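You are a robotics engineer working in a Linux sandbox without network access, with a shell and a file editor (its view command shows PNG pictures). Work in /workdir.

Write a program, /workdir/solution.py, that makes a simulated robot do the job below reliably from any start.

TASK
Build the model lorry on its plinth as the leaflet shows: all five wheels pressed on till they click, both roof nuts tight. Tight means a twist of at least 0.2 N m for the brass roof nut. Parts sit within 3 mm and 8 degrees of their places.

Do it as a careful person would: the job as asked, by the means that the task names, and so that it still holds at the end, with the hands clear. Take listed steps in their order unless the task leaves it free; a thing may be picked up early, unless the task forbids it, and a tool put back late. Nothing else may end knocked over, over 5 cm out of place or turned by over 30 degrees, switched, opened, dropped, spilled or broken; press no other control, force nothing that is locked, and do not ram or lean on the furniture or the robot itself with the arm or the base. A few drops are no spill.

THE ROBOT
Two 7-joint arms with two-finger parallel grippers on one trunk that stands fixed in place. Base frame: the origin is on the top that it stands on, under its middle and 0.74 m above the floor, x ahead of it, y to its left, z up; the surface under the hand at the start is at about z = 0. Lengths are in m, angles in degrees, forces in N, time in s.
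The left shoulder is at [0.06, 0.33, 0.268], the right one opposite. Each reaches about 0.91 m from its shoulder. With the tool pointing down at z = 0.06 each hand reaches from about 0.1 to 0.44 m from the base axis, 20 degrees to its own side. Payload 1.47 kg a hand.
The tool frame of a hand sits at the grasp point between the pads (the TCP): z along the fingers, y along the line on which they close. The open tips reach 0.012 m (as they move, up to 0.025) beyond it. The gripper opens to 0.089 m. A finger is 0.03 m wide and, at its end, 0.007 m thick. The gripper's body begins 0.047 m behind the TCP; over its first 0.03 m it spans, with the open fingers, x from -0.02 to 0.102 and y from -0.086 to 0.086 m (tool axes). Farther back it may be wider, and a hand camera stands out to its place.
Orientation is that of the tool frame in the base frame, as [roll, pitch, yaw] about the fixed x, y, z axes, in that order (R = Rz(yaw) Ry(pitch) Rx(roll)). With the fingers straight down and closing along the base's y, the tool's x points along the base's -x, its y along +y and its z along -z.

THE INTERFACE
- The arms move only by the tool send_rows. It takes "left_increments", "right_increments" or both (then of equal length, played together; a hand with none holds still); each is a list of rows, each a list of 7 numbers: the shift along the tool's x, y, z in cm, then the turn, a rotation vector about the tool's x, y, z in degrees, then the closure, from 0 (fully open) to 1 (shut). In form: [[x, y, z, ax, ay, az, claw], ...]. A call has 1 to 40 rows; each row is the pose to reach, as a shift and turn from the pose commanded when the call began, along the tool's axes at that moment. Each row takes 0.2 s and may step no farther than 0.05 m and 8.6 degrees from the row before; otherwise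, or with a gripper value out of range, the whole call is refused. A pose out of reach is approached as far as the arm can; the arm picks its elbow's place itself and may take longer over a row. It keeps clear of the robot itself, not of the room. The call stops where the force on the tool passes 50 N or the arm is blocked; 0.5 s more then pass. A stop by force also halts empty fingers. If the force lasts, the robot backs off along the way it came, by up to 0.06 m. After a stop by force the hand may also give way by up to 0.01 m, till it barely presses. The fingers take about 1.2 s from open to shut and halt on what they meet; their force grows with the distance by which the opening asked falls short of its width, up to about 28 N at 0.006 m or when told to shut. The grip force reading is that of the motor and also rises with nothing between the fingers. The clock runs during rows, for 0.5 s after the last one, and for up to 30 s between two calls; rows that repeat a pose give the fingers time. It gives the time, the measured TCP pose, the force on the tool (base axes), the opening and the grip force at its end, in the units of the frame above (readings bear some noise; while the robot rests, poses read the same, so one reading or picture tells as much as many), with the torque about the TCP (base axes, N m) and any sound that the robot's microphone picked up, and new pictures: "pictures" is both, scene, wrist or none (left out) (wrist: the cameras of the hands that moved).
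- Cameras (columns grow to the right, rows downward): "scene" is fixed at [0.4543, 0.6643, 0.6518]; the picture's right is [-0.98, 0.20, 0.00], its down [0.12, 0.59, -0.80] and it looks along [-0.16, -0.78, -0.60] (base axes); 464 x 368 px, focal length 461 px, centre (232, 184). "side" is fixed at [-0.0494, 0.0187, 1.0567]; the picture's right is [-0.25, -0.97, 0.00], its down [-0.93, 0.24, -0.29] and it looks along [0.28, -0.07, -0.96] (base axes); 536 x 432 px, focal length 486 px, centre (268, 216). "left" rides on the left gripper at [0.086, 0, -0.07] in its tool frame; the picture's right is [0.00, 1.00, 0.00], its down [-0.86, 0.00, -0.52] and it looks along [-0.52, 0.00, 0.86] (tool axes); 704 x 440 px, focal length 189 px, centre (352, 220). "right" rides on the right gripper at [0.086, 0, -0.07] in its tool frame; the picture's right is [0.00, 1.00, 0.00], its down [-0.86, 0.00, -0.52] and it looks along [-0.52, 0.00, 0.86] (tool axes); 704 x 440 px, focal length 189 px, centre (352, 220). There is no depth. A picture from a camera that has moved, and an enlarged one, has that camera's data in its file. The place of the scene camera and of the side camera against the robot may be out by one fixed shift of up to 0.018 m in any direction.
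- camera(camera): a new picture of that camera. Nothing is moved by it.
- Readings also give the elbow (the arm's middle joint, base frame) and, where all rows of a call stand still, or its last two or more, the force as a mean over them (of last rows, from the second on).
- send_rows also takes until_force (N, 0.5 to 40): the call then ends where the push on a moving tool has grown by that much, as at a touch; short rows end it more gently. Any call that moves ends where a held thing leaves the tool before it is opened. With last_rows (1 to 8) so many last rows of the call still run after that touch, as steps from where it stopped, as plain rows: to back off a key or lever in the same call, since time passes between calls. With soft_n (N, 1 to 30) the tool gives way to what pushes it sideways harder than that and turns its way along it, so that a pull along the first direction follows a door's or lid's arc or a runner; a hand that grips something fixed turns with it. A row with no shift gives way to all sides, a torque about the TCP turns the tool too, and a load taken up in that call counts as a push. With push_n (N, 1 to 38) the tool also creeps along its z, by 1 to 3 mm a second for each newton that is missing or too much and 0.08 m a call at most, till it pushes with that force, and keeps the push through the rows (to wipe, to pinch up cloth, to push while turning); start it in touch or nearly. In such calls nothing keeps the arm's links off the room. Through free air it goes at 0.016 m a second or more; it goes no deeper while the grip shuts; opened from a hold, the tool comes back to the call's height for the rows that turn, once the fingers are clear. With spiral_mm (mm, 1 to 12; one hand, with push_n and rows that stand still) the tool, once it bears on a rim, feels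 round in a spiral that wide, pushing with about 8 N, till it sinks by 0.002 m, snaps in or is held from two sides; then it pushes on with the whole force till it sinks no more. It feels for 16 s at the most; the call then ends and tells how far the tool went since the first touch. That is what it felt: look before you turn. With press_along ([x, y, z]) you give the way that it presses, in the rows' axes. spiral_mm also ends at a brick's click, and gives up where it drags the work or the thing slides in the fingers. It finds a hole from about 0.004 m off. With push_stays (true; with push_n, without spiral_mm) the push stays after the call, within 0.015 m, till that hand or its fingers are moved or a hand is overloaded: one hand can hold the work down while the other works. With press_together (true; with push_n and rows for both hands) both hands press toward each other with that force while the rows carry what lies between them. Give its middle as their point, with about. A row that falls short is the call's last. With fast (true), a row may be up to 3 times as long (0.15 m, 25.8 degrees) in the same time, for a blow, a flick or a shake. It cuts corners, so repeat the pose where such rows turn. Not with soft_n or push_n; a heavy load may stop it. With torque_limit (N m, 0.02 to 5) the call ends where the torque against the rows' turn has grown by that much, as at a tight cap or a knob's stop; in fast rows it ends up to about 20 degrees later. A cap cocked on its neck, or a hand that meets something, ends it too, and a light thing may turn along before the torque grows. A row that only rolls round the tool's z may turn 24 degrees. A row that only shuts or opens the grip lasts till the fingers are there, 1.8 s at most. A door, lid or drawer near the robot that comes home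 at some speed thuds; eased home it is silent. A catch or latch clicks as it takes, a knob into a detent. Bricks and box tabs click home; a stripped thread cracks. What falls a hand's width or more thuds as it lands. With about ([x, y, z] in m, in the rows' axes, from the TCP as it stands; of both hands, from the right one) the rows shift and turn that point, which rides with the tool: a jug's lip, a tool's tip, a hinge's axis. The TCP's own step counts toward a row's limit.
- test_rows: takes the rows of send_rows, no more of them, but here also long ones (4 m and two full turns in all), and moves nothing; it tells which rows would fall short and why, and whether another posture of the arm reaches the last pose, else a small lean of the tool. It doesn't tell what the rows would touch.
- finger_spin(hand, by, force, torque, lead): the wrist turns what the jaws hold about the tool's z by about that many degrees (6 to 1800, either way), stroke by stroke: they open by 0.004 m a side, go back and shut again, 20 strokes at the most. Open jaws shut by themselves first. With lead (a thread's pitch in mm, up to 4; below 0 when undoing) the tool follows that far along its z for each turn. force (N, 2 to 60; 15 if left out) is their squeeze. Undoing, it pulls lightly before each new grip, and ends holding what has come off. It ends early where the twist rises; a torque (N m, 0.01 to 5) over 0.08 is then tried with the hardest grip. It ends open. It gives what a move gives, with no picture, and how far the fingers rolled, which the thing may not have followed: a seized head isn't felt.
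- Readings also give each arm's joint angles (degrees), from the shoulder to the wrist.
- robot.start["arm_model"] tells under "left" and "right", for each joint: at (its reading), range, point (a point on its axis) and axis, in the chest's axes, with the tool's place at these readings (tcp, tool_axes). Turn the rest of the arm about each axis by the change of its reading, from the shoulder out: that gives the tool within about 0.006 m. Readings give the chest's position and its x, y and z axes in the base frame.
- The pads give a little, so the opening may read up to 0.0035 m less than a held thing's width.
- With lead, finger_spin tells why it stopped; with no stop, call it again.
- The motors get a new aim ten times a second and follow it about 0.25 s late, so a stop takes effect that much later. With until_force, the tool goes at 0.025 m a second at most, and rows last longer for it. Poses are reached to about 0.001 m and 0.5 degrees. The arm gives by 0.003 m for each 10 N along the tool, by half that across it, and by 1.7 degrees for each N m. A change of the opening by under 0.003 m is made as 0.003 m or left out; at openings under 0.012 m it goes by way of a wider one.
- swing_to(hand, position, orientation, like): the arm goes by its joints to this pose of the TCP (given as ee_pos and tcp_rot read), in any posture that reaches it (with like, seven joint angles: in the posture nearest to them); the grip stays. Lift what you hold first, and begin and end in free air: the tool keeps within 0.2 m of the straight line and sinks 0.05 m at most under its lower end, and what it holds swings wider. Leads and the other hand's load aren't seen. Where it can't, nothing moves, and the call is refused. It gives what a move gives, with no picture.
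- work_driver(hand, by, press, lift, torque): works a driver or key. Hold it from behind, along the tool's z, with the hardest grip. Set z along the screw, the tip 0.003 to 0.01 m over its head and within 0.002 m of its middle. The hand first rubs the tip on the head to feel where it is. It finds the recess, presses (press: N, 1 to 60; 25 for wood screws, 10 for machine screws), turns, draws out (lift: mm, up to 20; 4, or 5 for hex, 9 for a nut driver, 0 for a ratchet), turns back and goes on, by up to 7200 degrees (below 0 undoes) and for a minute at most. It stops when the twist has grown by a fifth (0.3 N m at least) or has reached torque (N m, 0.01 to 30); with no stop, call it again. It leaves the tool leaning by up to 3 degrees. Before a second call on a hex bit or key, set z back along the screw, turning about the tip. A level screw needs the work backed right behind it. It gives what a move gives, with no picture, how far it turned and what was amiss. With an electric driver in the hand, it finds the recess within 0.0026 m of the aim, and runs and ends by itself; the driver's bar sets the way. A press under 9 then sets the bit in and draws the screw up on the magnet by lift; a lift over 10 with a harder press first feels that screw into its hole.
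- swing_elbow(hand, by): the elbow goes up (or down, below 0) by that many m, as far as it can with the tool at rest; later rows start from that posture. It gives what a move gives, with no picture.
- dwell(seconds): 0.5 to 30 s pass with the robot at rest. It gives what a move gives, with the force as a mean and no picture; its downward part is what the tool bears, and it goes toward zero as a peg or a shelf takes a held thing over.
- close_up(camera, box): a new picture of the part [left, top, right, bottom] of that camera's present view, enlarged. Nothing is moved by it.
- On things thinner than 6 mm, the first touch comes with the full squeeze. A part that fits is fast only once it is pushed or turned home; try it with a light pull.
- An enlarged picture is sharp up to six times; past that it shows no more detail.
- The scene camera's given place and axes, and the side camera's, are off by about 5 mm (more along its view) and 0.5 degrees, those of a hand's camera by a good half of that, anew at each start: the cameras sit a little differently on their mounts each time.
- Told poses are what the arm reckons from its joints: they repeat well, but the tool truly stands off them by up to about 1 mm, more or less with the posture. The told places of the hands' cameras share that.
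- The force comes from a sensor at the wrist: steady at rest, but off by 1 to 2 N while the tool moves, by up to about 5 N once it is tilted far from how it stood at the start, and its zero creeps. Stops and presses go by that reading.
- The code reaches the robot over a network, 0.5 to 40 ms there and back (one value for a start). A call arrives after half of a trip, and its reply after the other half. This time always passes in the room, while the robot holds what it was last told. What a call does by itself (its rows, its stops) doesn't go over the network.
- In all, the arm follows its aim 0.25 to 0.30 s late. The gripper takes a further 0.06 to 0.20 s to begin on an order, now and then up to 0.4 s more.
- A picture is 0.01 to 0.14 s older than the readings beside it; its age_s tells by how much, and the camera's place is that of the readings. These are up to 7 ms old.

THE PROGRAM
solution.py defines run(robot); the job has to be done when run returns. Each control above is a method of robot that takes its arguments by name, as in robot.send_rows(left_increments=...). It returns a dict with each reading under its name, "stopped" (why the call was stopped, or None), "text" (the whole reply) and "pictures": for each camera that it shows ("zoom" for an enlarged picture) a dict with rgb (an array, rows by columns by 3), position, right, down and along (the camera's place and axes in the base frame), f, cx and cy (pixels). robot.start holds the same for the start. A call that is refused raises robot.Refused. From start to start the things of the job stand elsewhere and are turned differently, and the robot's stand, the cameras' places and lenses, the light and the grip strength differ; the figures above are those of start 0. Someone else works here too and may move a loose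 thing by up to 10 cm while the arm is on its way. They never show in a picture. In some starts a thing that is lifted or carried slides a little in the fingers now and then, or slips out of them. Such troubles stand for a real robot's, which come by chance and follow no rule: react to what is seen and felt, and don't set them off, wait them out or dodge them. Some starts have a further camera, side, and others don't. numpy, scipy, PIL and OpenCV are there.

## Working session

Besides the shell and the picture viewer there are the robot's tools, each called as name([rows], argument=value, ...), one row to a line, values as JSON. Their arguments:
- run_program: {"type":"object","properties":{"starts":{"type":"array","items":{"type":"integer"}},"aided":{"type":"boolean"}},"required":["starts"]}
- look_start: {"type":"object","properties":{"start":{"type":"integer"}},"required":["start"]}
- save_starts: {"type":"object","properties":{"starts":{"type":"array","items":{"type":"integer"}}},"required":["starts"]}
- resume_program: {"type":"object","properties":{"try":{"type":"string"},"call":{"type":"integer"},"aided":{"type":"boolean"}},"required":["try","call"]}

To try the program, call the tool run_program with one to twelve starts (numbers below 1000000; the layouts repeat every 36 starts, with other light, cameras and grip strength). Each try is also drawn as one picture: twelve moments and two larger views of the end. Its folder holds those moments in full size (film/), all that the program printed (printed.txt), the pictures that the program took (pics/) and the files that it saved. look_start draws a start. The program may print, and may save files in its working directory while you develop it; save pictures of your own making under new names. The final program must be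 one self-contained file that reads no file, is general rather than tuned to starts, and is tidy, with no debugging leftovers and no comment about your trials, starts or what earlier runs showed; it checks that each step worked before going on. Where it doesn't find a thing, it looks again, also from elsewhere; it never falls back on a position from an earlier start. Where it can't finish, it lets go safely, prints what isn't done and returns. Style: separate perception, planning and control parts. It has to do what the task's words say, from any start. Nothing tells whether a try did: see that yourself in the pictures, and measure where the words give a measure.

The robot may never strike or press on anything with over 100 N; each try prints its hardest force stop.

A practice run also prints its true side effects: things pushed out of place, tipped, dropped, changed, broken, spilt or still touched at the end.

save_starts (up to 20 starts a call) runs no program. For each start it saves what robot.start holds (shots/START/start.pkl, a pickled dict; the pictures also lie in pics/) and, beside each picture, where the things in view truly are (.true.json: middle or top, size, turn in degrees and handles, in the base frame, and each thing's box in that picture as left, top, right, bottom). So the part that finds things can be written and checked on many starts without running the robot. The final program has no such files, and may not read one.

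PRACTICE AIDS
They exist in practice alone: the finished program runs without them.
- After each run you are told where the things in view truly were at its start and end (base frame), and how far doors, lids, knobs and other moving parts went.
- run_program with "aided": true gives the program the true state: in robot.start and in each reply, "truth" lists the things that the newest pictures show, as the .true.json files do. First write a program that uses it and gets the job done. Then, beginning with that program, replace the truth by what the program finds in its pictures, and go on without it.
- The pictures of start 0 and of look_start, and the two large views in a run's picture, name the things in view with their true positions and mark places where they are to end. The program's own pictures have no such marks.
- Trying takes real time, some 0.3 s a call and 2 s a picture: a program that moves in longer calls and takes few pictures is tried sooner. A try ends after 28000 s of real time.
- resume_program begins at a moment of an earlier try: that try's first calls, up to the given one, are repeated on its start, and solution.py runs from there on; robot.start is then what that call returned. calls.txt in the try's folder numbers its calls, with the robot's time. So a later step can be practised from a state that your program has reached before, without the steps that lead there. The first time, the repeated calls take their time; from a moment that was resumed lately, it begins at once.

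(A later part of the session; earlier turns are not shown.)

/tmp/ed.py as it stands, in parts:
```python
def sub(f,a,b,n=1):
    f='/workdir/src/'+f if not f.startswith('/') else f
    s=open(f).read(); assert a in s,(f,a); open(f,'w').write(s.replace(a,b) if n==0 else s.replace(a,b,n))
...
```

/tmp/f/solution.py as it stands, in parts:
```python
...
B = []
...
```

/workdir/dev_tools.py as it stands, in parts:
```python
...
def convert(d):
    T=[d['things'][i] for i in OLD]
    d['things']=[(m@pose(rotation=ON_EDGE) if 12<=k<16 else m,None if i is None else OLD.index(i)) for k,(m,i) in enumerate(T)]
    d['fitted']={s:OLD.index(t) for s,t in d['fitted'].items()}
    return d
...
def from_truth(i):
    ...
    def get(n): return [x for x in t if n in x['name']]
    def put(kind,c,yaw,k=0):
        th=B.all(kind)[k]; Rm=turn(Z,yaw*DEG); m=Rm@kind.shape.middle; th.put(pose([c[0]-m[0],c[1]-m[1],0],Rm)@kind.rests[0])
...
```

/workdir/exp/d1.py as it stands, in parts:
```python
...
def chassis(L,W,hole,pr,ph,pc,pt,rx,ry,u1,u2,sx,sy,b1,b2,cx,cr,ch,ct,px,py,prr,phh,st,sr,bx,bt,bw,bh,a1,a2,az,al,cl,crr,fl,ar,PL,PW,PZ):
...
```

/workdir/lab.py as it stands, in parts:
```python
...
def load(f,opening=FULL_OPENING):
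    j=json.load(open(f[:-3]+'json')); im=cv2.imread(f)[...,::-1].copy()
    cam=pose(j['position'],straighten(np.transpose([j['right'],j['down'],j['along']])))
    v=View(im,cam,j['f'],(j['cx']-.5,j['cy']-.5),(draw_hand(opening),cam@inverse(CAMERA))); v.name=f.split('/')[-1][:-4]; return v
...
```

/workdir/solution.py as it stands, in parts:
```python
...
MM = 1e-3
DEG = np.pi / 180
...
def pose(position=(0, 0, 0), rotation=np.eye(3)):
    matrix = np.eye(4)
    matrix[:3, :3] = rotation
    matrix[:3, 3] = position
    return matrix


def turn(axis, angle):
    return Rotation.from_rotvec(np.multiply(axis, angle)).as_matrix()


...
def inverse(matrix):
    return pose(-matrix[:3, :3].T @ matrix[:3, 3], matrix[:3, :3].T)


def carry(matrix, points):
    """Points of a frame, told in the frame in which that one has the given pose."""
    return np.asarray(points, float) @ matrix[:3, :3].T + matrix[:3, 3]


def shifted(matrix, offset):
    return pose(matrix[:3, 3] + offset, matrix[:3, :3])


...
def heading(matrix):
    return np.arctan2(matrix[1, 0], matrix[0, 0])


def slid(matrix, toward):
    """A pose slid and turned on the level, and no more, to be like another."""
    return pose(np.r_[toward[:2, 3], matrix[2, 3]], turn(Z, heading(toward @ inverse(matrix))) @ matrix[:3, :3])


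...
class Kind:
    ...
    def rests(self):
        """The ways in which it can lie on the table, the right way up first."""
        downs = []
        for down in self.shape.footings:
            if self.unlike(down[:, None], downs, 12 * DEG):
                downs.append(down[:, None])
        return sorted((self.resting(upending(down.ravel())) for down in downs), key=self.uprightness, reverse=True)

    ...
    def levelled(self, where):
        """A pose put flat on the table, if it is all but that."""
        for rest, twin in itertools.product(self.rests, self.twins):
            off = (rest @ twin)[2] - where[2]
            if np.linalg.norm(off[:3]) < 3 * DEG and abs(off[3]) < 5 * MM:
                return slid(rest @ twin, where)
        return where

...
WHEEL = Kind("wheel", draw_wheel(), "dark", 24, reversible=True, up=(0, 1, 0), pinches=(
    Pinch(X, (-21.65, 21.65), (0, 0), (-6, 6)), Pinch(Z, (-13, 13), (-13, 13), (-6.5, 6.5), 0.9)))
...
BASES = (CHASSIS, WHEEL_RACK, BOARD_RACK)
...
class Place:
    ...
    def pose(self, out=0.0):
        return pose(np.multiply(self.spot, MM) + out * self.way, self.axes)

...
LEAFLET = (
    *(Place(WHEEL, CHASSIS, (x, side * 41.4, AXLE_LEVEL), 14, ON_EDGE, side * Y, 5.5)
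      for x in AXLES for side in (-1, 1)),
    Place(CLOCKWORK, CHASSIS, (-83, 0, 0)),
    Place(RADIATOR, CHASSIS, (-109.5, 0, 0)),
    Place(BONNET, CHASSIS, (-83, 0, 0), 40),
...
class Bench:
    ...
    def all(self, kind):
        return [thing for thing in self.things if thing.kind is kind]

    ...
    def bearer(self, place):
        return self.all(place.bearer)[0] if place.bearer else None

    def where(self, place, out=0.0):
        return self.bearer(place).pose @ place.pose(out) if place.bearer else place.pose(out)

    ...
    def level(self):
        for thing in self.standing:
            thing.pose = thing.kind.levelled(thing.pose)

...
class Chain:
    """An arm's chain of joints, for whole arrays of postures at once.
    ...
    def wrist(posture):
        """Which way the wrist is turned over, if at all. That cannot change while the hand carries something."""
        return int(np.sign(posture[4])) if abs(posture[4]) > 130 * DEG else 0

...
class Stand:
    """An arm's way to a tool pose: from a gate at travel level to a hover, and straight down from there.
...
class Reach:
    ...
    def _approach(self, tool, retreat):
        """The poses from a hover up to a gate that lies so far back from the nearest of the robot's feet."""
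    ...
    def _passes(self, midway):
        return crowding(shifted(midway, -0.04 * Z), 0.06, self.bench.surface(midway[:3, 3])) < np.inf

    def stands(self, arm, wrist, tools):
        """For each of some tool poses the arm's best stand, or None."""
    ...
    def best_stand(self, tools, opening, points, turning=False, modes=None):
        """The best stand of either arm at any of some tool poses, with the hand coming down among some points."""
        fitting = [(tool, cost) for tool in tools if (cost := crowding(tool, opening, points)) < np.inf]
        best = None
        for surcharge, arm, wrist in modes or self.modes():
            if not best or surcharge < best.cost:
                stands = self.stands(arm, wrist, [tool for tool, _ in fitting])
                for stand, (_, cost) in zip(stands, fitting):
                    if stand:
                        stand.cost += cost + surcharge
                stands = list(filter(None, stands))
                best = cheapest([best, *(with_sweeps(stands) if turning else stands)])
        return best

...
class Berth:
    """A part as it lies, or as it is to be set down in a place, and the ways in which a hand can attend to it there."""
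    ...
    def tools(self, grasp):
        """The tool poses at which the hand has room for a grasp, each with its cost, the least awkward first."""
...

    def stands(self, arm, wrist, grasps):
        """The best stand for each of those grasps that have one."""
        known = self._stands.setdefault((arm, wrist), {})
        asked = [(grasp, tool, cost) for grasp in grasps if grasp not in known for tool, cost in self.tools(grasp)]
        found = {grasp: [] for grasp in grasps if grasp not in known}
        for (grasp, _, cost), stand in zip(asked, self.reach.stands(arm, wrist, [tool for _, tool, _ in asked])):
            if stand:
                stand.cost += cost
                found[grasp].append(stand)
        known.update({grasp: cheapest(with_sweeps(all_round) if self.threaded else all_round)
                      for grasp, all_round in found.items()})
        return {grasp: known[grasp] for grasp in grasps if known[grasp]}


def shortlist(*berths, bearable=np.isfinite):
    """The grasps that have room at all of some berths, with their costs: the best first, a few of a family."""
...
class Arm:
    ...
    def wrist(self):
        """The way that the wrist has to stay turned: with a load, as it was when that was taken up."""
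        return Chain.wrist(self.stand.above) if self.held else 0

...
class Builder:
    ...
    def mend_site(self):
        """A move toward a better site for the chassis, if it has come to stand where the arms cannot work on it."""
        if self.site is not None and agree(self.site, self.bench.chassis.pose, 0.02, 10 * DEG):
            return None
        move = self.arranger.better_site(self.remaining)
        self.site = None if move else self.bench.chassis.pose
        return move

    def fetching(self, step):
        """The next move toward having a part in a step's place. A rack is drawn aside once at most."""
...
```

```bash
cd /workdir && cat exp/feas.py; echo ------; cat exp/flat2.py | head -40; echo -----; grep -ln "def stands" src/*; grep -n "^def padded" -A8 solution.py;  grep -n "^def cuboid" -A5 solution.py; cat ed.py; grep -n -A8 "def mend_site" solution.py
```

```text
from lab import *
import dev_tools as D
def short(s): return s.arm.side[0]+('%.0f'%(np.arccos(min(1,-s.tool[2,2]))/DEG) if s.tool[2,2]>-.999 else '')+('f' if abs(s.above[4])>2 else '')+('^' if np.hypot(*(s.gate-s.tool)[:2,3])>.01 else '')
def check(b,tag,verbose=False):
    out=[]; t0=time.time(); B=b.bench; B.level()
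    for step in b.remaining:
        b.reach.slack=0
        for k in range(9):
            t1=time.time()
            try: m=b.mend_site() or b.fetching(step)
            except DeadEnd:
                b.reach.slack+=5*MM; out.append('[bolder]')
                if b.reach.slack<.016: continue
                out.append('[NO %s]'%step.kind.name); p=[t for t in B.all(step.kind) if t not in b.fitted.values()][0]; p.put(step.pose(),B.bearer(step)); b.fitted[step]=p; break
            if isinstance(m,Drag): out.append('DRAG'); m.part.put(shifted(m.part.pose,m.way)); continue
            if verbose: print('  ',m.part.kind.name,short(m.stand),'w %.1f'%(m.grasp.width/MM),'tip',(carry(m.grasp.tool,tip_reach(m.grasp.width)*Z)/MM).round(),'flaw %.2f cost %.2f'%(m.grasp.flaw,m.cost),'%.1fs'%(time.time()-t1))
            if m.part.kind in BASES:
                d=m.place.pose()[:3,3]-m.part.pose[:3,3]; out.append('SHIFT-%s(%.0f,%.0f,%.0f %s)'%(m.part.kind.name[:4],d[0]/MM,d[1]/MM,heading(m.place.pose()@inverse(m.part.pose))/DEG,short(m.stand)))
            else: out.append(('' if m.part.kind is step.kind else m.part.kind.name[:4].upper()+':')+short(m.stand)+('' if m.place is step else '>slot' if m.place.bearer else '>table')+('(%.1f)'%m.cost if m.cost>2 else ''))
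            if time.time()-t1>25: out.append('<%.0fs>'%(time.time()-t1))
            b.arms.sort(key=lambda a:a is not m.stand.arm); m.part.put(m.place.pose(),B.bearer(m.place))
            if m.place.rough:
                out[-1]+='~%d'%m.place.short; kd=m.part.kind; w=m.part.pose
                r=kd.rests[0] if kd.levelled(w) is w else kd.levelled(w); m.part.put(slid(r,w))
            if m.place is step: b.fitted[step]=m.part; break
        f={WHEEL:b.planner.squeezing,STEERING_WHEEL:b.planner.pressing,NUT:b.planner.screwing}.get(step.kind)
        if f:
            s=f(step)
            if not s: out.append('[FAST]')
            elif s.cost>1.5 or 0<s.sweep<4: out.append('{%s %.1f %.0f}'%(short(s),s.cost,s.sweep/DEG))
    print(tag,' '.join(out),'%.0fs'%(time.time()-t0),flush=True)
if __name__=='__main__':
  for a in sys.argv[1:]:
    if a!='-v': check(D.from_truth(int(a)) if a.isdigit() else D.builder(a,min((k for k in D.states(a) if k!='end'),default='end')),a,'-v' in sys.argv)
------
"""flat2.py step layouts..: plans for the last part of a step lying in each rest on an open spot, per layout"""
from lab import *
import dev_tools as D
from exp.feas import check
n=int(sys.argv[1]); step=LEAFLET[n]
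for lay in map(int,sys.argv[2:]):
  for rest in step.kind.rests[(step.kind not in (SIDEBOARD,TAILBOARD)):]:
    rng=np.random.default_rng(lay)
    b=D.from_truth(lay); B=b.bench; B.level()
    for _ in range(4):
        if m:=b.mend_site(): m.part.put(m.place.pose(),B.bearer(m.place))
    for s in LEAFLET[:n]:
        p=[t for t in B.all(s.kind) if t not in b.fitted.values()][0]; p.put(s.pose(),B.bearer(s)); b.fitted[s]=p
    parts=[p for p in B.all(step.kind) if p not in b.fitted.values()]; part=parts[0]
    for p in parts[1:]: p.put(None)
    for p in B.things:
        if p.mounting is None and p not in parts: p.put(pose([2,2,0]))
    part.put(pose([3,3,0])); spot=b.planner.open_spots(part,())[0]
    part.put(pose(spot,turn(Z,rng.uniform(0,6.28)))@rest); part.last_seen=part.pose
    for s in b.remaining[1:]: b.fitted[s]=None
    b.site=B.chassis.pose
    check(b,'%s %s %s'%(lay,step.kind.name,rest[2,:3].round(1)))
-----
src/d2_reach.py
src/d3_planner.py
85:def padded(points, margin):
86-    """The corners of a cube round each of some points."""
87-    return np.vstack([points + offset for offset in cuboid(0, margin)])
88-
89-
90-def gap(first, second):
91-    """Distance and angle between two poses."""
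92-    twist = to_twist(inverse(first) @ second)
93-    return np.linalg.norm(twist[:3]), np.linalg.norm(twist[3:])
81:def cuboid(middle, half_size):
82-    return np.add(middle, np.multiply(list(itertools.product((-1, 1), repeat=3)), half_size))
83-
84-
85-def padded(points, margin):
86-    """The corners of a cube round each of some points."""
def sub(f,a,b,n=1):
    f='/workdir/src/'+f if not f.startswith('/') else f
    s=open(f).read(); assert a in s,(f,a); open(f,'w').write(s.replace(a,b) if n==0 else s.replace(a,b,n))
def between(f,a,b,new):
    f='/workdir/src/'+f if not f.startswith('/') else f
    s=open(f).read(); i=s.index(a); j=s.index(b,i) if b else len(s); open(f,'w').write(s[:i]+new+s[j:])
3114:    def mend_site(self):
3115-        """A move toward a better site for the chassis, if it has come to stand where the arms cannot work on it."""
3116-        if self.site is not None and agree(self.site, self.bench.chassis.pose, 0.02, 10 * DEG):
3117-            return None
3118-        move = self.arranger.better_site(self.remaining)
3119-        self.site = None if move else self.bench.chassis.pose
3120-        return move
3121-
3122-    def fetching(self, step):
```

```bash
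cd /workdir && grep -n "ConvexHull" solution.py; cat > exp/graze.py <<'EOF'
"""dry plans; reports slopes on which the carried part comes near something"""
from lab import *
import dev_tools as D, solution as S
from exp.feas import short
def depth(berth,stand,grasp):
    slope=(stand.gate-stand.hover)[:3,3]
    if np.hypot(*slope[:2])<.01 or not len(berth.others): return None
    s=berth.part.kind.shape.surface; s=s[ConvexHull(s).vertices]
    c=carry(stand.hover@inverse(grasp.tool),s); c=np.vstack([c,c+slope]); e=ConvexHull(np.vstack([c,c+Z])).equations
    return (berth.others@e[:,:3].T+e[:,3]).max(1).min()/MM
def check(b,tag):
    out=[];t0=time.time();B=b.bench;B.level()
    for step in b.remaining:
        b.reach.slack=0
        for k in range(9):
            try: m=b.mend_site() or b.fetching(step)
            except DeadEnd:
                b.reach.slack+=5*MM; out.append('[bolder]')
                if b.reach.slack<.016: continue
                out.append('[NO %s]'%step.kind.name); p=[t for t in B.all(step.kind) if t not in b.fitted.values()][0]; p.put(step.pose(),B.bearer(step)); b.fitted[step]=p; break
            if isinstance(m,Drag): out.append('DRAG'); m.part.put(shifted(m.part.pose,m.way)); continue
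            if m.part.kind in BASES:
                d=m.place.pose()[:3,3]-m.part.pose[:3,3]; out.append('SHIFT-%s(%.0f,%.0f,%.0f)'%(m.part.kind.name[:4],d[0]/MM,d[1]/MM,heading(m.place.pose()@inverse(m.part.pose))/DEG))
            else:
                d=depth(Berth(b.reach,m.part),m.stand,m.grasp)
                if d is not None: out.append('take-%s:%.0f'%(m.part.kind.name[:4],d))
                be=Berth(b.reach,m.part,m.place); st=be.stands(m.stand.arm,Chain.wrist(m.stand.above),[m.grasp]).get(m.grasp)
                d=st and depth(be,st,m.grasp)
                if d is not None: out.append('put-%s:%.0f'%(m.part.kind.name[:4],d))
            b.arms.sort(key=lambda a:a is not m.stand.arm); m.part.put(m.place.pose(),B.bearer(m.place))
            if m.place.rough:
                kd=m.part.kind; w=m.part.pose; r=kd.rests[0] if kd.levelled(w) is w else kd.levelled(w); m.part.put(slid(r,w))
            if m.place is step: b.fitted[step]=m.part; break
    print(tag,' '.join(out),'%.0fs'%(time.time()-t0),flush=True)
for a in sys.argv[1:]: check(D.from_truth(int(a)),a)
EOF
export OMP_NUM_THREADS=1 OPENBLAS_NUM_THREADS=1
(timeout 280 python -m exp.graze 4 $(seq 0 2 2) $(seq 6 2 34) > /tmp/g0.txt 2>&1 &) ; timeout 280 python -m exp.graze $(seq 1 2 35) > /tmp/g1.txt 2>&1; sleep 3; sort -n /tmp/g0.txt /tmp/g1.txt
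```

```text
16:from scipy.spatial import ConvexHull
206:        volumes = [ConvexHull(hull).volume for hull in self.hulls]
213:        normals = np.unique(ConvexHull(self.corners).equations[:, :3].round(6), axis=0)
217:            if ConvexHull(sole, qhull_options="QJ").equations[:, 2].max() < 0.15 * flat[:, 2].min():
653:        bulk = max(self.shape.hulls, key=lambda hull: ConvexHull(hull).volume)
0 [bolder] [bolder] [bolder] [bolder] [NO nut] 8s
1 SHIFT-chas(20,60,30) put-whee:23 take-side:33 take-side:45 [bolder] [bolder] [bolder] [bolder] [NO nut] 58s
2 SHIFT-chas(20,-60,-15) take-bonn:51 [bolder] [bolder] [bolder] [bolder] [NO nut] 73s
3 take-nut:69 [bolder] [bolder] [bolder] [bolder] [NO nut] 13s
4 SHIFT-chas(20,20,-15) take-load:52 [bolder] [bolder] [bolder] [bolder] [NO nut] 45s
5 SHIFT-chas(20,0,-0) take-stee:70 [bolder] [bolder] [bolder] [bolder] [NO nut] 40s
6 take-side:45 [bolder] [bolder] [bolder] [bolder] [NO nut] 15s
7 [bolder] [bolder] [bolder] [bolder] [NO nut] 21s
8 take-whee:47 take-side:33 take-side:39 [bolder] [bolder] [bolder] [bolder] [NO nut] 18s
10 SHIFT-whee(38,0,20) take-stee:91 [bolder] [bolder] [bolder] [bolder] [NO nut] 62s
12 [bolder] [bolder] [bolder] [bolder] [NO nut] 7s
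14 SHIFT-chas(20,40,-15) [bolder] [bolder] [bolder] [bolder] [NO nut] 20s
16 SHIFT-chas(0,-20,0) take-load:27 [bolder] [bolder] [bolder] [bolder] [NO nut] 23s
```

```bash
cd /workdir && pkill -f exp.graze; export OMP_NUM_THREADS=1 OPENBLAS_NUM_THREADS=1; f=$(grep -l "^class Berth" src/*.py); echo $f; python - <<EOF
from ed import sub
f='/workdir/$f'
sub(f,"""            if stand:
                stand.cost += cost
                found[grasp].append(stand)
""","""            if stand and not self._grazes(stand, grasp):
                stand.cost += cost
                found[grasp].append(stand)
""")
sub(f,"""    def stands(self, arm, wrist, grasps):
        \"\"\"The best stand for each of those grasps that have one.\"\"\"
""","""    def _grazes(self, stand, grasp):
        \"\"\"Whether the part, in the hand, would meet something on a slope between a stand's hover and its gate.\"\"\"
        slope = (stand.gate - stand.hover)[:3, 3]
        if np.linalg.norm(slope[:2]) < MM:
            return False
        corners = carry(stand.hover @ inverse(grasp.tool), self.part.kind.shape.corners)
        swept = np.vstack([corners, corners + slope])
        faces = ConvexHull(np.vstack([swept, swept + Z]), qhull_options="QJ").equations
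        return (self.others @ faces[:, :3].T + faces[:, 3] < 3 * MM).all(1).any()

    def stands(self, arm, wrist, grasps):
        \"\"\"The best stand for each of those grasps that have one.\"\"\"
""")
EOF
python final.py; diff solution_clean_045.py solution.py
cat > exp/graze2.py <<'EOF'
from lab import *
import dev_tools as D
b=D.from_truth(4);B=b.bench;B.level();B.chassis.put(pose([.194,-.093,B.chassis.pose[2,3]],turn(Z,100*DEG-heading(B.chassis.pose))@B.chassis.pose[:3,:3]))
print('heading',heading(B.chassis.pose)/DEG,B.chassis.pose[:3,3])
w=B.all(WHEEL)[0];arm=b.arms[0]
for step in LEAFLET[:4]:
    be=Berth(b.reach,w,step);gs=[g for _,g in itertools.islice(shortlist(be),3)];print('place',B.where(step)[:3,3])
    for g in gs:
        for tool,c in be.tools(g):
            for r in (.06,.12):
                h,m,ga=b.reach._approach(tool,r);t=time.time();x=be._grazes(Stand(arm,tool,h,ga,None,0),g)
                print('   retreat',r,'gate',ga[:3,3],'old check passes',b.reach._passes(m),'grazes',x,'%.0f ms'%((time.time()-t)*1e3))
            break
        break
for k in {s.kind for s in LEAFLET}|set(BASES):
    p=B.all(k)[0];be=Berth(b.reach,p);t=time.time();n=0;tot=0
    for _,g in itertools.islice(shortlist(be),4):
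        for tool,c in be.tools(g):
            h,m,ga=b.reach._approach(tool,.06);n+=be._grazes(Stand(arm,tool,h,ga,None,0),g);tot+=1
    print(k.name,len(k.shape.corners),n,'of',tot)
EOF
timeout 60 python -m exp.graze2
```

```text
src/d3_planner.py
3186 lines; 0 over 120; 0 over 125; longest 120
2043a2044,2053
>     def _grazes(self, stand, grasp):
>         """Whether the part, in the hand, would meet something on a slope between a stand's hover and its gate."""
>         slope = (stand.gate - stand.hover)[:3, 3]
>         if np.linalg.norm(slope[:2]) < MM:
>             return False
>         corners = carry(stand.hover @ inverse(grasp.tool), self.part.kind.shape.corners)
>         swept = np.vstack([corners, corners + slope])
>         faces = ConvexHull(np.vstack([swept, swept + Z]), qhull_options="QJ").equations
>         return (self.others @ faces[:, :3].T + faces[:, 3] < 3 * MM).all(1).any()
> 
2050c2060
<             if stand:
---
>             if stand and not self._grazes(stand, grasp):
heading 100.0 [ 0.194 -0.093  0.056]
place [ 0.2492 -0.1675  0.045 ]
   retreat 0.06 gate [ 0.3085 -0.1273  0.21  ] old check passes True grazes False 23 ms
   retreat 0.12 gate [ 0.3549 -0.0893  0.21  ] old check passes True grazes False 19 ms
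place [ 0.1676 -0.1818  0.045 ]
   retreat 0.06 gate [ 0.1875 -0.1338  0.21  ] old check passes False grazes False 23 ms
   retreat 0.12 gate [ 0.2202 -0.0835  0.21  ] old check passes True grazes True 15 ms
place [ 0.2226 -0.0168  0.045 ]
   retreat 0.06 gate [ 0.2953 -0.0182  0.21  ] old check passes True grazes False 20 ms
   retreat 0.12 gate [ 0.3552 -0.0219  0.21  ] old check passes True grazes False 18 ms
place [ 0.1411 -0.0312  0.045 ]
   retreat 0.06 gate [ 0.1863 -0.0485  0.21  ] old check passes True grazes False 9 ms
   retreat 0.12 gate [ 0.2444 -0.0637  0.21  ] old check passes True grazes False 8 ms
clockwork unit 240 0 of 8
seat 16 0 of 4
Traceback (most recent call last):
  File "<frozen runpy>", line 203, in _run_module_as_main
  File "<frozen runpy>", line 88, in _run_code
  File "/workdir/exp/graze2.py", line 17, in <module>
    for _,g in itertools.islice(shortlist(be),4):
               ~~~~~~~~~~~~~~~~^^^^^^^^^^^^^^^^^
  File "/workdir/solution.py", line 2071, in shortlist
    bounds = [grasp.flaw for grasp in kind.grasps] + sum(berth.awkwardness(kind.grasps).min(1) for berth in berths)
                                                     ~~~^^^^^^^^^^^^^^^^^^^^^^^^^^^^^^^^^^^^^^^^^^^^^^^^^^^^^^^^^^^
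  File "/workdir/solution.py", line 2071, in <genexpr>
    bounds = [grasp.flaw for grasp in kind.grasps] + sum(berth.awkwardness(kind.grasps).min(1) for berth in berths)
                                                         ~~~~~~~~~~~~~~~~~^^^^^^^^^^^^^
  File "/workdir/solution.py", line 2020, in awkwardness
    rising = np.einsum("tj,njk->ntk", self.poses[:, 2, :3], tools[:, :3, :3])
                                                            ~~~~~^^^^^^^^^^^
IndexError: too many indices for array: array is 1-dimensional, but 3 were indexed
```

```bash
cd /workdir && export OMP_NUM_THREADS=1 OPENBLAS_NUM_THREADS=1; python - <<'EOF'
from ed import sub
sub('d3_planner.py',"""        return (self.others @ faces[:, :3].T + faces[:, 3] < 3 * MM).all(1).any()
""","""        tall = self.others[self.others[:, 2] > corners[:, 2].min() - 3 * MM]
        return (tall @ faces[:, :3].T + faces[:, 3] < 3 * MM).all(1).any()
""")
EOF
python final.py; sed -i 's/|set(BASES)/|{CHASSIS,WHEEL_RACK}/' exp/graze2.py; timeout 100 python -m exp.graze2; n=$(grep -n "def _removal" solution.py | cut -d: -f1); sed -n "$((n-2)),+62p" solution.py
```

```text
3187 lines; 0 over 120; 0 over 125; longest 120
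heading 100.0 [ 0.194 -0.093  0.056]
place [ 0.2492 -0.1675  0.045 ]
   retreat 0.06 gate [ 0.3085 -0.1273  0.21  ] old check passes True grazes False 6 ms
   retreat 0.12 gate [ 0.3549 -0.0893  0.21  ] old check passes True grazes False 6 ms
place [ 0.1676 -0.1818  0.045 ]
   retreat 0.06 gate [ 0.1875 -0.1338  0.21  ] old check passes False grazes False 5 ms
   retreat 0.12 gate [ 0.2202 -0.0835  0.21  ] old check passes True grazes True 5 ms
place [ 0.2226 -0.0168  0.045 ]
   retreat 0.06 gate [ 0.2953 -0.0182  0.21  ] old check passes True grazes False 6 ms
   retreat 0.12 gate [ 0.3552 -0.0219  0.21  ] old check passes True grazes False 6 ms
place [ 0.1411 -0.0312  0.045 ]
   retreat 0.06 gate [ 0.1863 -0.0485  0.21  ] old check passes True grazes False 4 ms
   retreat 0.12 gate [ 0.2444 -0.0637  0.21  ] old check passes True grazes False 5 ms
clockwork unit 240 0 of 8
seat 16 0 of 4
nut 64 0 of 94
chassis 728 0 of 4
wheel 64 0 of 8
roof 24 0 of 8
sideboard 136 0 of 8
tailboard 136 0 of 8
bonnet 24 0 of 8
steering wheel 32 0 of 96
load bed 16 0 of 4
radiator 40 0 of 8
wheel rack 8 0 of 8
        return self.planner.next_move(fitting, step) or self._removal(strays, ground)

    def _removal(self, parts, reserved):
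        """A move that puts one of some parts on an open spot, off some reserved ground: upright, or else as it lies."""
        for part in parts:
            start = Berth(self.reach, part)
            for rest in (part.kind.rests[0], part.kind.resting(part.pose[:3, :3])):
                for stop in itertools.islice(self.planner.stops(part, [rest], [reserved]), 12):
                    if move := self.planner.transfer(start, Berth(self.reach, part, stop)):
                        return move
        return None

    def _sites(self, thing, shifts):
        """Of some shifts and turns of a thing, those that only loose parts hinder, the least troublesome first.

        For each: the site, the ground that is swept on the way there, and those parts.
        """
        home, sole = thing.pose, thing.kind.shape.surface[::7]
        sole = sole[sole[:, 2] < sole[:, 2].min() + MM]
        others = {other: footprint(other.corners) for other in self.bench.standing if other is not thing}

        def room(site):
            spots = carry(site, sole)
            return min(np.linalg.norm(spots[:, None] - FEET, axis=-1).min() - 0.063, spots[:, 0].min() - 0.05,
                       self.bench.room.clearance(spots + 0.01 * Z).min())

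        found = []
        for x, y, yaw in shifts:
            way = [pose(home[:3, 3] + [share * x, share * y, 0], turn(Z, share * yaw) @ home[:3, :3])
                   for share in (0, 0.5, 1)]
            swept = footprint(np.vstack([padded(carry(site, thing.kind.shape.corners), margin * MM)
                                         for site, margin in zip(way, (0, 5, 12))]))
            blockers = [other for other, ground in others.items() if cv2.intersectConvexConvex(swept, ground)[0] > 0]
            if all(other.kind not in BASES for other in blockers) and min(map(room, way[1:])) > min(room(home), 0.012):
                found.append((np.hypot(np.hypot(x, y), 0.1 * yaw) + 0.04 * len(blockers), way[-1], swept, blockers))
        return [each[1:] for each in sorted(found, key=lambda each: each[0])]

    def _sliding(self, thing, site):
        """A move of the chassis or a rack that the hand can make without leaving the table."""
        place = Place(thing.kind, None, site[:3, 3] / MM, 0, site[:3, :3])
        start, goal = Berth(self.reach, thing), Berth(self.reach, thing, place)
        for _, grasp in itertools.islice(shortlist(start, goal), 12):
            for _, arm, wrist in self.reach.modes():
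                here, there = (berth.stands(arm, wrist, [grasp]).get(grasp) for berth in (start, goal))
                if here and there and grasp.flaw < 0.5 and np.abs(here.above - there.above).max() < 100 * DEG:
                    return Move(thing, grasp, here, place, here.cost + there.cost)
        return None


# ======================================================================================
# Control
# ======================================================================================

TOUCH = 4.0


class Setback(Exception):
    """Something went wrong that another approach may mend."""


class Upset(Setback):
    """A thing is not where it was, through no fault of the approach."""
```

```bash
cd /workdir && cp solution.py solution_clean_048.py
```

```text
(no output)
```

run_program(starts=[436,412,413,414,415,416])

```text
start 436: the program ran to its end; ended at 1116 s after 743 calls; force stops 0; side effects: none; picture: runs/048_start436/film.png
truly, at the start (base frame, m): lorry chassis middle [0.186, -0.085, 0.067], turned 116.0 degrees; small clockwork unit middle [0.371, 0.103, 0.019], turned 109.0 degrees; teal bonnet middle [0.563, 0.149, 0.016], turned 33.0 degrees; brass radiator middle [0.492, -0.015, 0.021], turned -27.0 degrees; red cab seat middle [0.339, 0.019, 0.02], turned -39.0 degrees; cream cab roof middle [0.426, -0.15, 0.005], turned 34.0 degrees; wooden load bed middle [0.223, -0.294, 0.025], turned -81.0 degrees; teal sideboard middle [0.361, -0.264, 0.024], turned -119.0 degrees; teal sideboard middle [0.392, -0.281, 0.024], turned -119.0 degrees; cream tailboard middle [0.424, -0.299, 0.024], turned -119.0 degrees; lorry wheel middle [0.327, 0.276, 0.026], turned -115.0 degrees; lorry wheel middle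 [0.295, 0.207, 0.026], turned -115.0 degrees; lorry wheel middle [0.368, 0.257, 0.026], turned -115.0 degrees; lorry wheel middle [0.337, 0.188, 0.026], turned -115.0 degrees; steering wheel middle [0.408, 0.019, 0.005], turned -19.0 degrees; brass roof nut middle [0.332, -0.116, 0.007], turned 107.0 degrees
truly, at the end (base frame, m): lorry chassis middle [0.206, -0.045, 0.067], turned 102.0 degrees; small clockwork unit middle [0.224, -0.127, 0.075], turned 102.0 degrees; teal bonnet middle [0.224, -0.127, 0.072], turned -78.0 degrees; brass radiator middle [0.229, -0.153, 0.077], turned -78.0 degrees; red cab seat middle [0.208, -0.053, 0.076], turned 102.0 degrees; cream cab roof middle [0.212, -0.072, 0.119], turned 12.0 degrees; wooden load bed middle [0.193, 0.017, 0.081], turned 102.0 degrees; teal sideboard middle [0.217, 0.016, 0.076], turned -79.0 degrees; teal sideboard middle [0.172, 0.007, 0.076], turned -79.0 degrees; cream tailboard middle [0.185, 0.061, 0.076], turned 12.0 degrees; lorry wheel middle [0.151, 0.015, 0.045], turned -78.0 degrees; lorry wheel middle [0.232, 0.032, 0.045], turned -78.0 degrees; lorry wheel middle [0.183, -0.135, 0.045], turned 102.0 degrees; lorry wheel middle [0.264, -0.118, 0.045], turned -78.0 degrees; steering wheel middle [0.215, -0.088, 0.093], turned 38.0 degrees; brass roof nut middle [0.186, -0.077, 0.13], turned 86.0 degrees
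At the wheel: the left hand did not arrive.
At the wheel: the left hand did not arrive.
At the wheel: the left hand did not arrive.
The lorry is built.

start 412: the program ran to its end; ended at 1100 s after 729 calls; force stops 0; side effects: none; picture: runs/048_start412/film.png
truly, at the start (base frame, m): lorry chassis middle [0.165, 0.037, 0.067], turned -89.0 degrees; small clockwork unit middle [0.261, 0.304, 0.019], turned 144.0 degrees; teal bonnet middle [0.418, -0.062, 0.016], turned 113.0 degrees; brass radiator middle [0.282, 0.195, 0.021], turned -81.0 degrees; red cab seat middle [0.494, 0.081, 0.02], turned -157.0 degrees; cream cab roof middle [0.346, 0.054, 0.005], turned -21.0 degrees; wooden load bed middle [0.11, -0.183, 0.025], turned 114.0 degrees; teal sideboard middle [0.326, -0.303, 0.024], turned -84.0 degrees; teal sideboard middle [0.362, -0.299, 0.024], turned -84.0 degrees; cream tailboard middle [0.398, -0.295, 0.024], turned -84.0 degrees; lorry wheel middle [0.348, 0.234, 0.026], turned -81.0 degrees; lorry wheel middle [0.359, 0.159, 0.026], turned -81.0 degrees; lorry wheel middle [0.393, 0.241, 0.026], turned -81.0 degrees; lorry wheel middle [0.405, 0.166, 0.026], turned -81.0 degrees; steering wheel middle [0.392, -0.125, 0.005], turned -137.0 degrees; brass roof nut middle [0.491, -0.083, 0.007], turned -68.0 degrees
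truly, at the end (base frame, m): lorry chassis middle [0.166, 0.018, 0.067], turned -89.0 degrees; small clockwork unit middle [0.164, 0.101, 0.075], turned -90.0 degrees; teal bonnet middle [0.165, 0.101, 0.072], turned -89.0 degrees; brass radiator middle [0.164, 0.128, 0.077], turned 91.0 degrees; red cab seat middle [0.165, 0.026, 0.076], turned -89.0 degrees; cream cab roof middle [0.166, 0.044, 0.119], turned 1.0 degrees; wooden load bed middle [0.167, -0.045, 0.081], turned -89.0 degrees; teal sideboard middle [0.143, -0.04, 0.076], turned -89.0 degrees; teal sideboard middle [0.189, -0.039, 0.076], turned -89.0 degrees; cream tailboard middle [0.167, -0.089, 0.076], turned 1.0 degrees; lorry wheel middle [0.123, 0.1, 0.045], turned 91.0 degrees; lorry wheel middle [0.126, -0.053, 0.045], turned -89.0 degrees; lorry wheel middle [0.206, 0.102, 0.045], turned 91.0 degrees; lorry wheel middle [0.209, -0.051, 0.045], turned -89.0 degrees; steering wheel middle [0.165, 0.062, 0.093], turned 178.0 degrees; brass roof nut middle [0.139, 0.044, 0.13], turned 125.0 degrees
At the load bed: the load bed is not where it was.
At the load bed: the load bed slipped from the right hand.
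The lorry is built.

start 413: the program ran to its end; ended at 1044 s after 717 calls; force stops 0; side effects: none; picture: runs/048_start413/film.png
truly, at the start (base frame, m): lorry chassis middle [0.385, -0.077, 0.067], turned -94.0 degrees; small clockwork unit middle [0.214, -0.066, 0.019], turned 54.0 degrees; teal bonnet middle [0.496, -0.012, 0.016], turned -105.0 degrees; brass radiator middle [0.079, 0.057, 0.021], turned -73.0 degrees; red cab seat middle [0.279, 0.028, 0.02], turned 17.0 degrees; cream cab roof middle [0.456, 0.12, 0.005], turned 105.0 degrees; wooden load bed middle [0.101, -0.111, 0.025], turned 96.0 degrees; teal sideboard middle [0.259, -0.317, 0.024], turned -86.0 degrees; teal sideboard middle [0.295, -0.315, 0.024], turned -86.0 degrees; cream tailboard middle [0.331, -0.312, 0.024], turned -86.0 degrees; lorry wheel middle [0.253, 0.268, 0.026], turned -99.0 degrees; lorry wheel middle [0.241, 0.193, 0.026], turned -99.0 degrees; lorry wheel middle [0.298, 0.262, 0.026], turned -99.0 degrees; lorry wheel middle [0.287, 0.186, 0.026], turned -99.0 degrees; steering wheel middle [0.492, -0.165, 0.005], turned -88.0 degrees; brass roof nut middle [0.651, -0.32, 0.007], turned -89.0 degrees
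truly, at the end (base frame, m): lorry chassis middle [0.383, -0.077, 0.067], turned -93.0 degrees; small clockwork unit middle [0.388, 0.006, 0.075], turned 87.0 degrees; teal bonnet middle [0.388, 0.006, 0.072], turned -93.0 degrees; brass radiator middle [0.389, 0.033, 0.077], turned -93.0 degrees; red cab seat middle [0.384, -0.069, 0.076], turned -93.0 degrees; cream cab roof middle [0.386, -0.05, 0.119], turned 177.0 degrees; wooden load bed middle [0.38, -0.14, 0.081], turned -94.0 degrees; teal sideboard middle [0.357, -0.132, 0.076], turned -94.0 degrees; teal sideboard middle [0.403, -0.136, 0.076], turned -94.0 degrees; cream tailboard middle [0.377, -0.184, 0.076], turned -4.0 degrees; lorry wheel middle [0.421, -0.149, 0.045], turned 87.0 degrees; lorry wheel middle [0.338, -0.144, 0.045], turned 87.0 degrees; lorry wheel middle [0.429, 0.004, 0.045], turned -93.0 degrees; lorry wheel middle [0.347, 0.008, 0.045], turned -93.0 degrees; steering wheel middle [0.386, -0.033, 0.093], turned -111.0 degrees; brass roof nut middle [0.411, -0.051, 0.13], turned -35.0 degrees
At the load bed: the left hand cannot get down there.
At the load bed: the left hand cannot get down there.
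The lorry is built.

start 414: the program ran to its end; ended at 1033 s after 654 calls; force stops 0; side effects: none; picture: runs/048_start414/film.png
truly, at the start (base frame, m): lorry chassis middle [0.36, -0.05, 0.067], turned -90.0 degrees; small clockwork unit middle [0.19, 0.184, 0.019], turned -92.0 degrees; teal bonnet middle [0.168, -0.005, 0.016], turned 129.0 degrees; brass radiator middle [0.133, 0.225, 0.021], turned 65.0 degrees; red cab seat middle [0.242, 0.289, 0.02], turned 101.0 degrees; cream cab roof middle [0.533, -0.337, 0.005], turned -35.0 degrees; wooden load bed middle [0.383, -0.455, 0.025], turned 107.0 degrees; teal sideboard middle [0.258, -0.306, 0.024], turned -96.0 degrees; teal sideboard middle [0.294, -0.31, 0.024], turned -96.0 degrees; cream tailboard middle [0.329, -0.314, 0.024], turned -96.0 degrees; lorry wheel middle [0.282, 0.227, 0.026], turned -92.0 degrees; lorry wheel middle [0.279, 0.151, 0.026], turned -92.0 degrees; lorry wheel middle [0.327, 0.226, 0.026], turned -92.0 degrees; lorry wheel middle [0.325, 0.15, 0.026], turned -92.0 degrees; steering wheel middle [0.457, -0.143, 0.005], turned 157.0 degrees; brass roof nut middle [0.38, -0.222, 0.007], turned -73.0 degrees
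truly, at the end (base frame, m): lorry chassis middle [0.36, -0.05, 0.067], turned -90.0 degrees; small clockwork unit middle [0.359, 0.033, 0.075], turned -90.0 degrees; teal bonnet middle [0.359, 0.033, 0.072], turned 90.0 degrees; brass radiator middle [0.359, 0.06, 0.077], turned -90.0 degrees; red cab seat middle [0.36, -0.042, 0.076], turned -90.0 degrees; cream cab roof middle [0.36, -0.023, 0.119], turned 1.0 degrees; wooden load bed middle [0.36, -0.113, 0.081], turned -90.0 degrees; teal sideboard middle [0.337, -0.108, 0.076], turned -89.0 degrees; teal sideboard middle [0.384, -0.108, 0.076], turned -90.0 degrees; cream tailboard middle [0.361, -0.158, 0.076], turned -180.0 degrees; lorry wheel middle [0.318, 0.033, 0.045], turned 90.0 degrees; lorry wheel middle [0.401, 0.033, 0.045], turned 90.0 degrees; lorry wheel middle [0.319, -0.12, 0.045], turned -90.0 degrees; lorry wheel middle [0.402, -0.12, 0.045], turned 90.0 degrees; steering wheel middle [0.36, -0.006, 0.093], turned -173.0 degrees; brass roof nut middle [0.334, -0.023, 0.13], turned -151.0 degrees
At the nut: the fingers missed the nut.
The lorry is built.

start 415: the program ran to its end; ended at 1020 s after 693 calls; force stops 0; side effects: none; picture: runs/048_start415/film.png
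truly, at the start (base frame, m): lorry chassis middle [0.276, -0.079, 0.067], turned 12.0 degrees; small clockwork unit middle [0.411, 0.305, 0.019], turned 125.0 degrees; teal bonnet middle [0.475, 0.126, 0.016], turned -5.0 degrees; brass radiator middle [0.199, 0.317, 0.021], turned -44.0 degrees; red cab seat middle [0.471, 0.225, 0.02], turned -19.0 degrees; cream cab roof middle [0.371, 0.083, 0.005], turned -73.0 degrees; wooden load bed middle [0.417, -0.424, 0.025], turned -21.0 degrees; teal sideboard middle [0.275, -0.231, 0.024], turned -89.0 degrees; teal sideboard middle [0.311, -0.23, 0.024], turned -89.0 degrees; cream tailboard middle [0.347, -0.229, 0.024], turned -89.0 degrees; lorry wheel middle [0.187, 0.22, 0.026], turned -98.0 degrees; lorry wheel middle [0.176, 0.145, 0.026], turned -98.0 degrees; lorry wheel middle [0.232, 0.213, 0.026], turned -98.0 degrees; lorry wheel middle [0.221, 0.138, 0.026], turned -98.0 degrees; steering wheel middle [0.503, 0.044, 0.005], turned 141.0 degrees; brass roof nut middle [0.495, -0.174, 0.007], turned -154.0 degrees
truly, at the end (base frame, m): lorry chassis middle [0.276, -0.079, 0.067], turned 12.0 degrees; small clockwork unit middle [0.195, -0.097, 0.075], turned 12.0 degrees; teal bonnet middle [0.194, -0.097, 0.072], turned 12.0 degrees; brass radiator middle [0.168, -0.102, 0.077], turned 12.0 degrees; red cab seat middle [0.268, -0.081, 0.076], turned 12.0 degrees; cream cab roof middle [0.249, -0.085, 0.119], turned 102.0 degrees; wooden load bed middle [0.338, -0.066, 0.081], turned 13.0 degrees; teal sideboard middle [0.337, -0.09, 0.076], turned 13.0 degrees; teal sideboard middle [0.327, -0.045, 0.076], turned 13.0 degrees; cream tailboard middle [0.382, -0.057, 0.076], turned -77.0 degrees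; lorry wheel middle [0.336, -0.024, 0.045], turned 12.0 degrees; lorry wheel middle [0.353, -0.105, 0.045], turned -168.0 degrees; lorry wheel middle [0.186, -0.055, 0.045], turned 12.0 degrees; lorry wheel middle [0.203, -0.137, 0.045], turned -168.0 degrees; steering wheel middle [0.233, -0.088, 0.093], turned 138.0 degrees; brass roof nut middle [0.255, -0.11, 0.13], turned 65.0 degrees
The lorry is built.

start 416: the program ran to its end; ended at 983 s after 712 calls; force stops 0; side effects: none; picture: runs/048_start416/film.png
truly, at the start (base frame, m): lorry chassis middle [0.223, -0.155, 0.067], turned 54.0 degrees; small clockwork unit middle [0.447, 0.165, 0.019], turned -149.0 degrees; teal bonnet middle [0.555, 0.187, 0.016], turned -76.0 degrees; brass radiator middle [0.474, -0.109, 0.021], turned -137.0 degrees; red cab seat middle [0.141, 0.179, 0.02], turned 49.0 degrees; cream cab roof middle [0.459, -0.286, 0.005], turned -13.0 degrees; wooden load bed middle [0.524, -0.471, 0.025], turned -152.0 degrees; teal sideboard middle [0.299, -0.445, 0.024], turned -74.0 degrees; teal sideboard middle [0.333, -0.435, 0.024], turned -74.0 degrees; cream tailboard middle [0.368, -0.425, 0.024], turned -74.0 degrees; lorry wheel middle [0.315, 0.104, 0.026], turned -72.0 degrees; lorry wheel middle [0.339, 0.032, 0.026], turned -72.0 degrees; lorry wheel middle [0.359, 0.118, 0.026], turned -72.0 degrees; lorry wheel middle [0.383, 0.046, 0.026], turned -72.0 degrees; steering wheel middle [0.418, -0.144, 0.005], turned -47.0 degrees; brass roof nut middle [0.395, -0.549, 0.007], turned -55.0 degrees
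truly, at the end (base frame, m): lorry chassis middle [0.242, -0.114, 0.067], turned 53.0 degrees; small clockwork unit middle [0.192, -0.18, 0.075], turned 53.0 degrees; teal bonnet middle [0.192, -0.181, 0.072], turned 53.0 degrees; brass radiator middle [0.176, -0.202, 0.077], turned 54.0 degrees; red cab seat middle [0.238, -0.121, 0.076], turned 53.0 degrees; cream cab roof middle [0.226, -0.136, 0.119], turned -37.0 degrees; wooden load bed middle [0.281, -0.063, 0.081], turned 53.0 degrees; teal sideboard middle [0.295, -0.082, 0.076], turned -127.0 degrees; teal sideboard middle [0.259, -0.054, 0.076], turned 52.0 degrees; cream tailboard middle [0.308, -0.028, 0.076], turned -37.0 degrees; lorry wheel middle [0.226, -0.206, 0.045], turned 53.0 degrees; lorry wheel middle [0.159, -0.156, 0.045], turned -127.0 degrees; lorry wheel middle [0.318, -0.084, 0.045], turned -127.0 degrees; lorry wheel middle [0.251, -0.034, 0.045], turned -127.0 degrees; steering wheel middle [0.216, -0.15, 0.093], turned -159.0 degrees; brass roof nut middle [0.247, -0.152, 0.13], turned 40.0 degrees
The lorry is built.
```

```bash
cd /workdir && python - <<'EOF'
import numpy as np, glob, json
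from PIL import Image, ImageDraw
E={
436:[(0.206,-0.045,102),(0.224,-0.127,75),(0.224,-0.127,72),(0.229,-0.153,77),(0.208,-0.053,76),(0.212,-0.072,119),(0.193,0.017,81),(0.217,0.016,76),(0.172,0.007,76),(0.185,0.061,76),(0.151,0.015,45),(0.232,0.032,45),(0.183,-0.135,45),(0.264,-0.118,45),(0.215,-0.088,93),(0.186,-0.077,130)],
412:[(0.166,0.018,-89),(0.164,0.101,75),(0.165,0.101,72),(0.164,0.128,77),(0.165,0.026,76),(0.166,0.044,119),(0.167,-0.045,81),(0.143,-0.04,76),(0.189,-0.039,76),(0.167,-0.089,76),(0.123,0.1,45),(0.126,-0.053,45),(0.206,0.102,45),(0.209,-0.051,45),(0.165,0.062,93),(0.139,0.044,130)],
413:[(0.383,-0.077,-93),(0.388,0.006,75),(0.388,0.006,72),(0.389,0.033,77),(0.384,-0.069,76),(0.386,-0.05,119),(0.38,-0.14,81),(0.357,-0.132,76),(0.403,-0.136,76),(0.377,-0.184,76),(0.421,-0.149,45),(0.338,-0.144,45),(0.429,0.004,45),(0.347,0.008,45),(0.386,-0.033,93),(0.411,-0.051,130)],
414:[(0.36,-0.05,-90),(0.359,0.033,75),(0.359,0.033,72),(0.359,0.06,77),(0.36,-0.042,76),(0.36,-0.023,119),(0.36,-0.113,81),(0.337,-0.108,76),(0.384,-0.108,76),(0.361,-0.158,76),(0.318,0.033,45),(0.401,0.033,45),(0.319,-0.12,45),(0.402,-0.12,45),(0.36,-0.006,93),(0.334,-0.023,130)],
415:[(0.276,-0.079,12),(0.195,-0.097,75),(0.194,-0.097,72),(0.168,-0.102,77),(0.268,-0.081,76),(0.249,-0.085,119),(0.338,-0.066,81),(0.337,-0.09,76),(0.327,-0.045,76),(0.382,-0.057,76),(0.336,-0.024,45),(0.353,-0.105,45),(0.186,-0.055,45),(0.203,-0.137,45),(0.233,-0.088,93),(0.255,-0.11,130)],
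416:[(0.242,-0.114,53),(0.192,-0.18,75),(0.192,-0.181,72),(0.176,-0.202,77),(0.238,-0.121,76),(0.226,-0.136,119),(0.281,-0.063,81),(0.295,-0.082,76),(0.259,-0.054,76),(0.308,-0.028,76),(0.226,-0.206,45),(0.159,-0.156,45),(0.318,-0.084,45),(0.251,-0.034,45),(0.216,-0.15,93),(0.247,-0.152,130)]}
nom=dict(unit=(-83,0),bonnet=(-83,0),radiator=(-109.5,0),seat=(-8,0),roof=(-27,0),bed=(63.5,0),side=(57.5,23),tail=(107.5,0),wheelF=(-83,41.5),wheelR=(70,41.5),steer=(-44,0),nut=(-27,25.9))
names="unit bonnet radiator seat roof bed side side tail wheel wheel wheel wheel steer nut".split()
sheet=Image.new('RGB',(3*520,2*520))
for i,(s,(c,*ps)) in enumerate(E.items()):
    a=np.radians(c[2]);R=np.array([[np.cos(a),np.sin(a)],[-np.sin(a),np.cos(a)]]);w=[]
    for n,p in zip(names,ps):
        q=R@(np.array(p[:2])-c[:2])*1e3
        if n=='wheel': n+='F' if q[0]<0 else 'R'
        w.append((round(float(np.hypot(q[0]-nom[n][0],abs(q[1])-nom[n][1])),1),n))
    print(s,'worst',max(w))
    im=Image.open(sorted(glob.glob(f'runs/048_start{s}/film/*.png'))[-1]).convert('RGB')
    j=json.load(open(f'runs/048_start{s}/pics/000_scene.json'));d=np.array([c[0],c[1],.07])-j['position'];z=d@j['along']
    k=im.height/(2*j['cy']);cx=im.width/2+k*j['f']*(d@j['right'])/z;cy=im.height/2+k*j['f']*(d@j['down'])/z
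    t=im.crop((int(cx-100),int(cy-100),int(cx+100),int(cy+100))).resize((520,520),Image.LANCZOS);ImageDraw.Draw(t).text((4,4),str(s),fill='yellow');sheet.paste(t,(i%3*520,i//3*520))
sheet.save('v/ends048.png')
EOF
cmp solution.py solution_clean_048.py && cmp solution.py runs/048_start436/solution.py && echo same
```

```text
436 worst (1.6, 'tail')
412 worst (1.1, 'roof')
413 worst (1.6, 'roof')
414 worst (1.1, 'tail')
415 worst (1.1, 'bonnet')
416 worst (1.3, 'tail')
same
```

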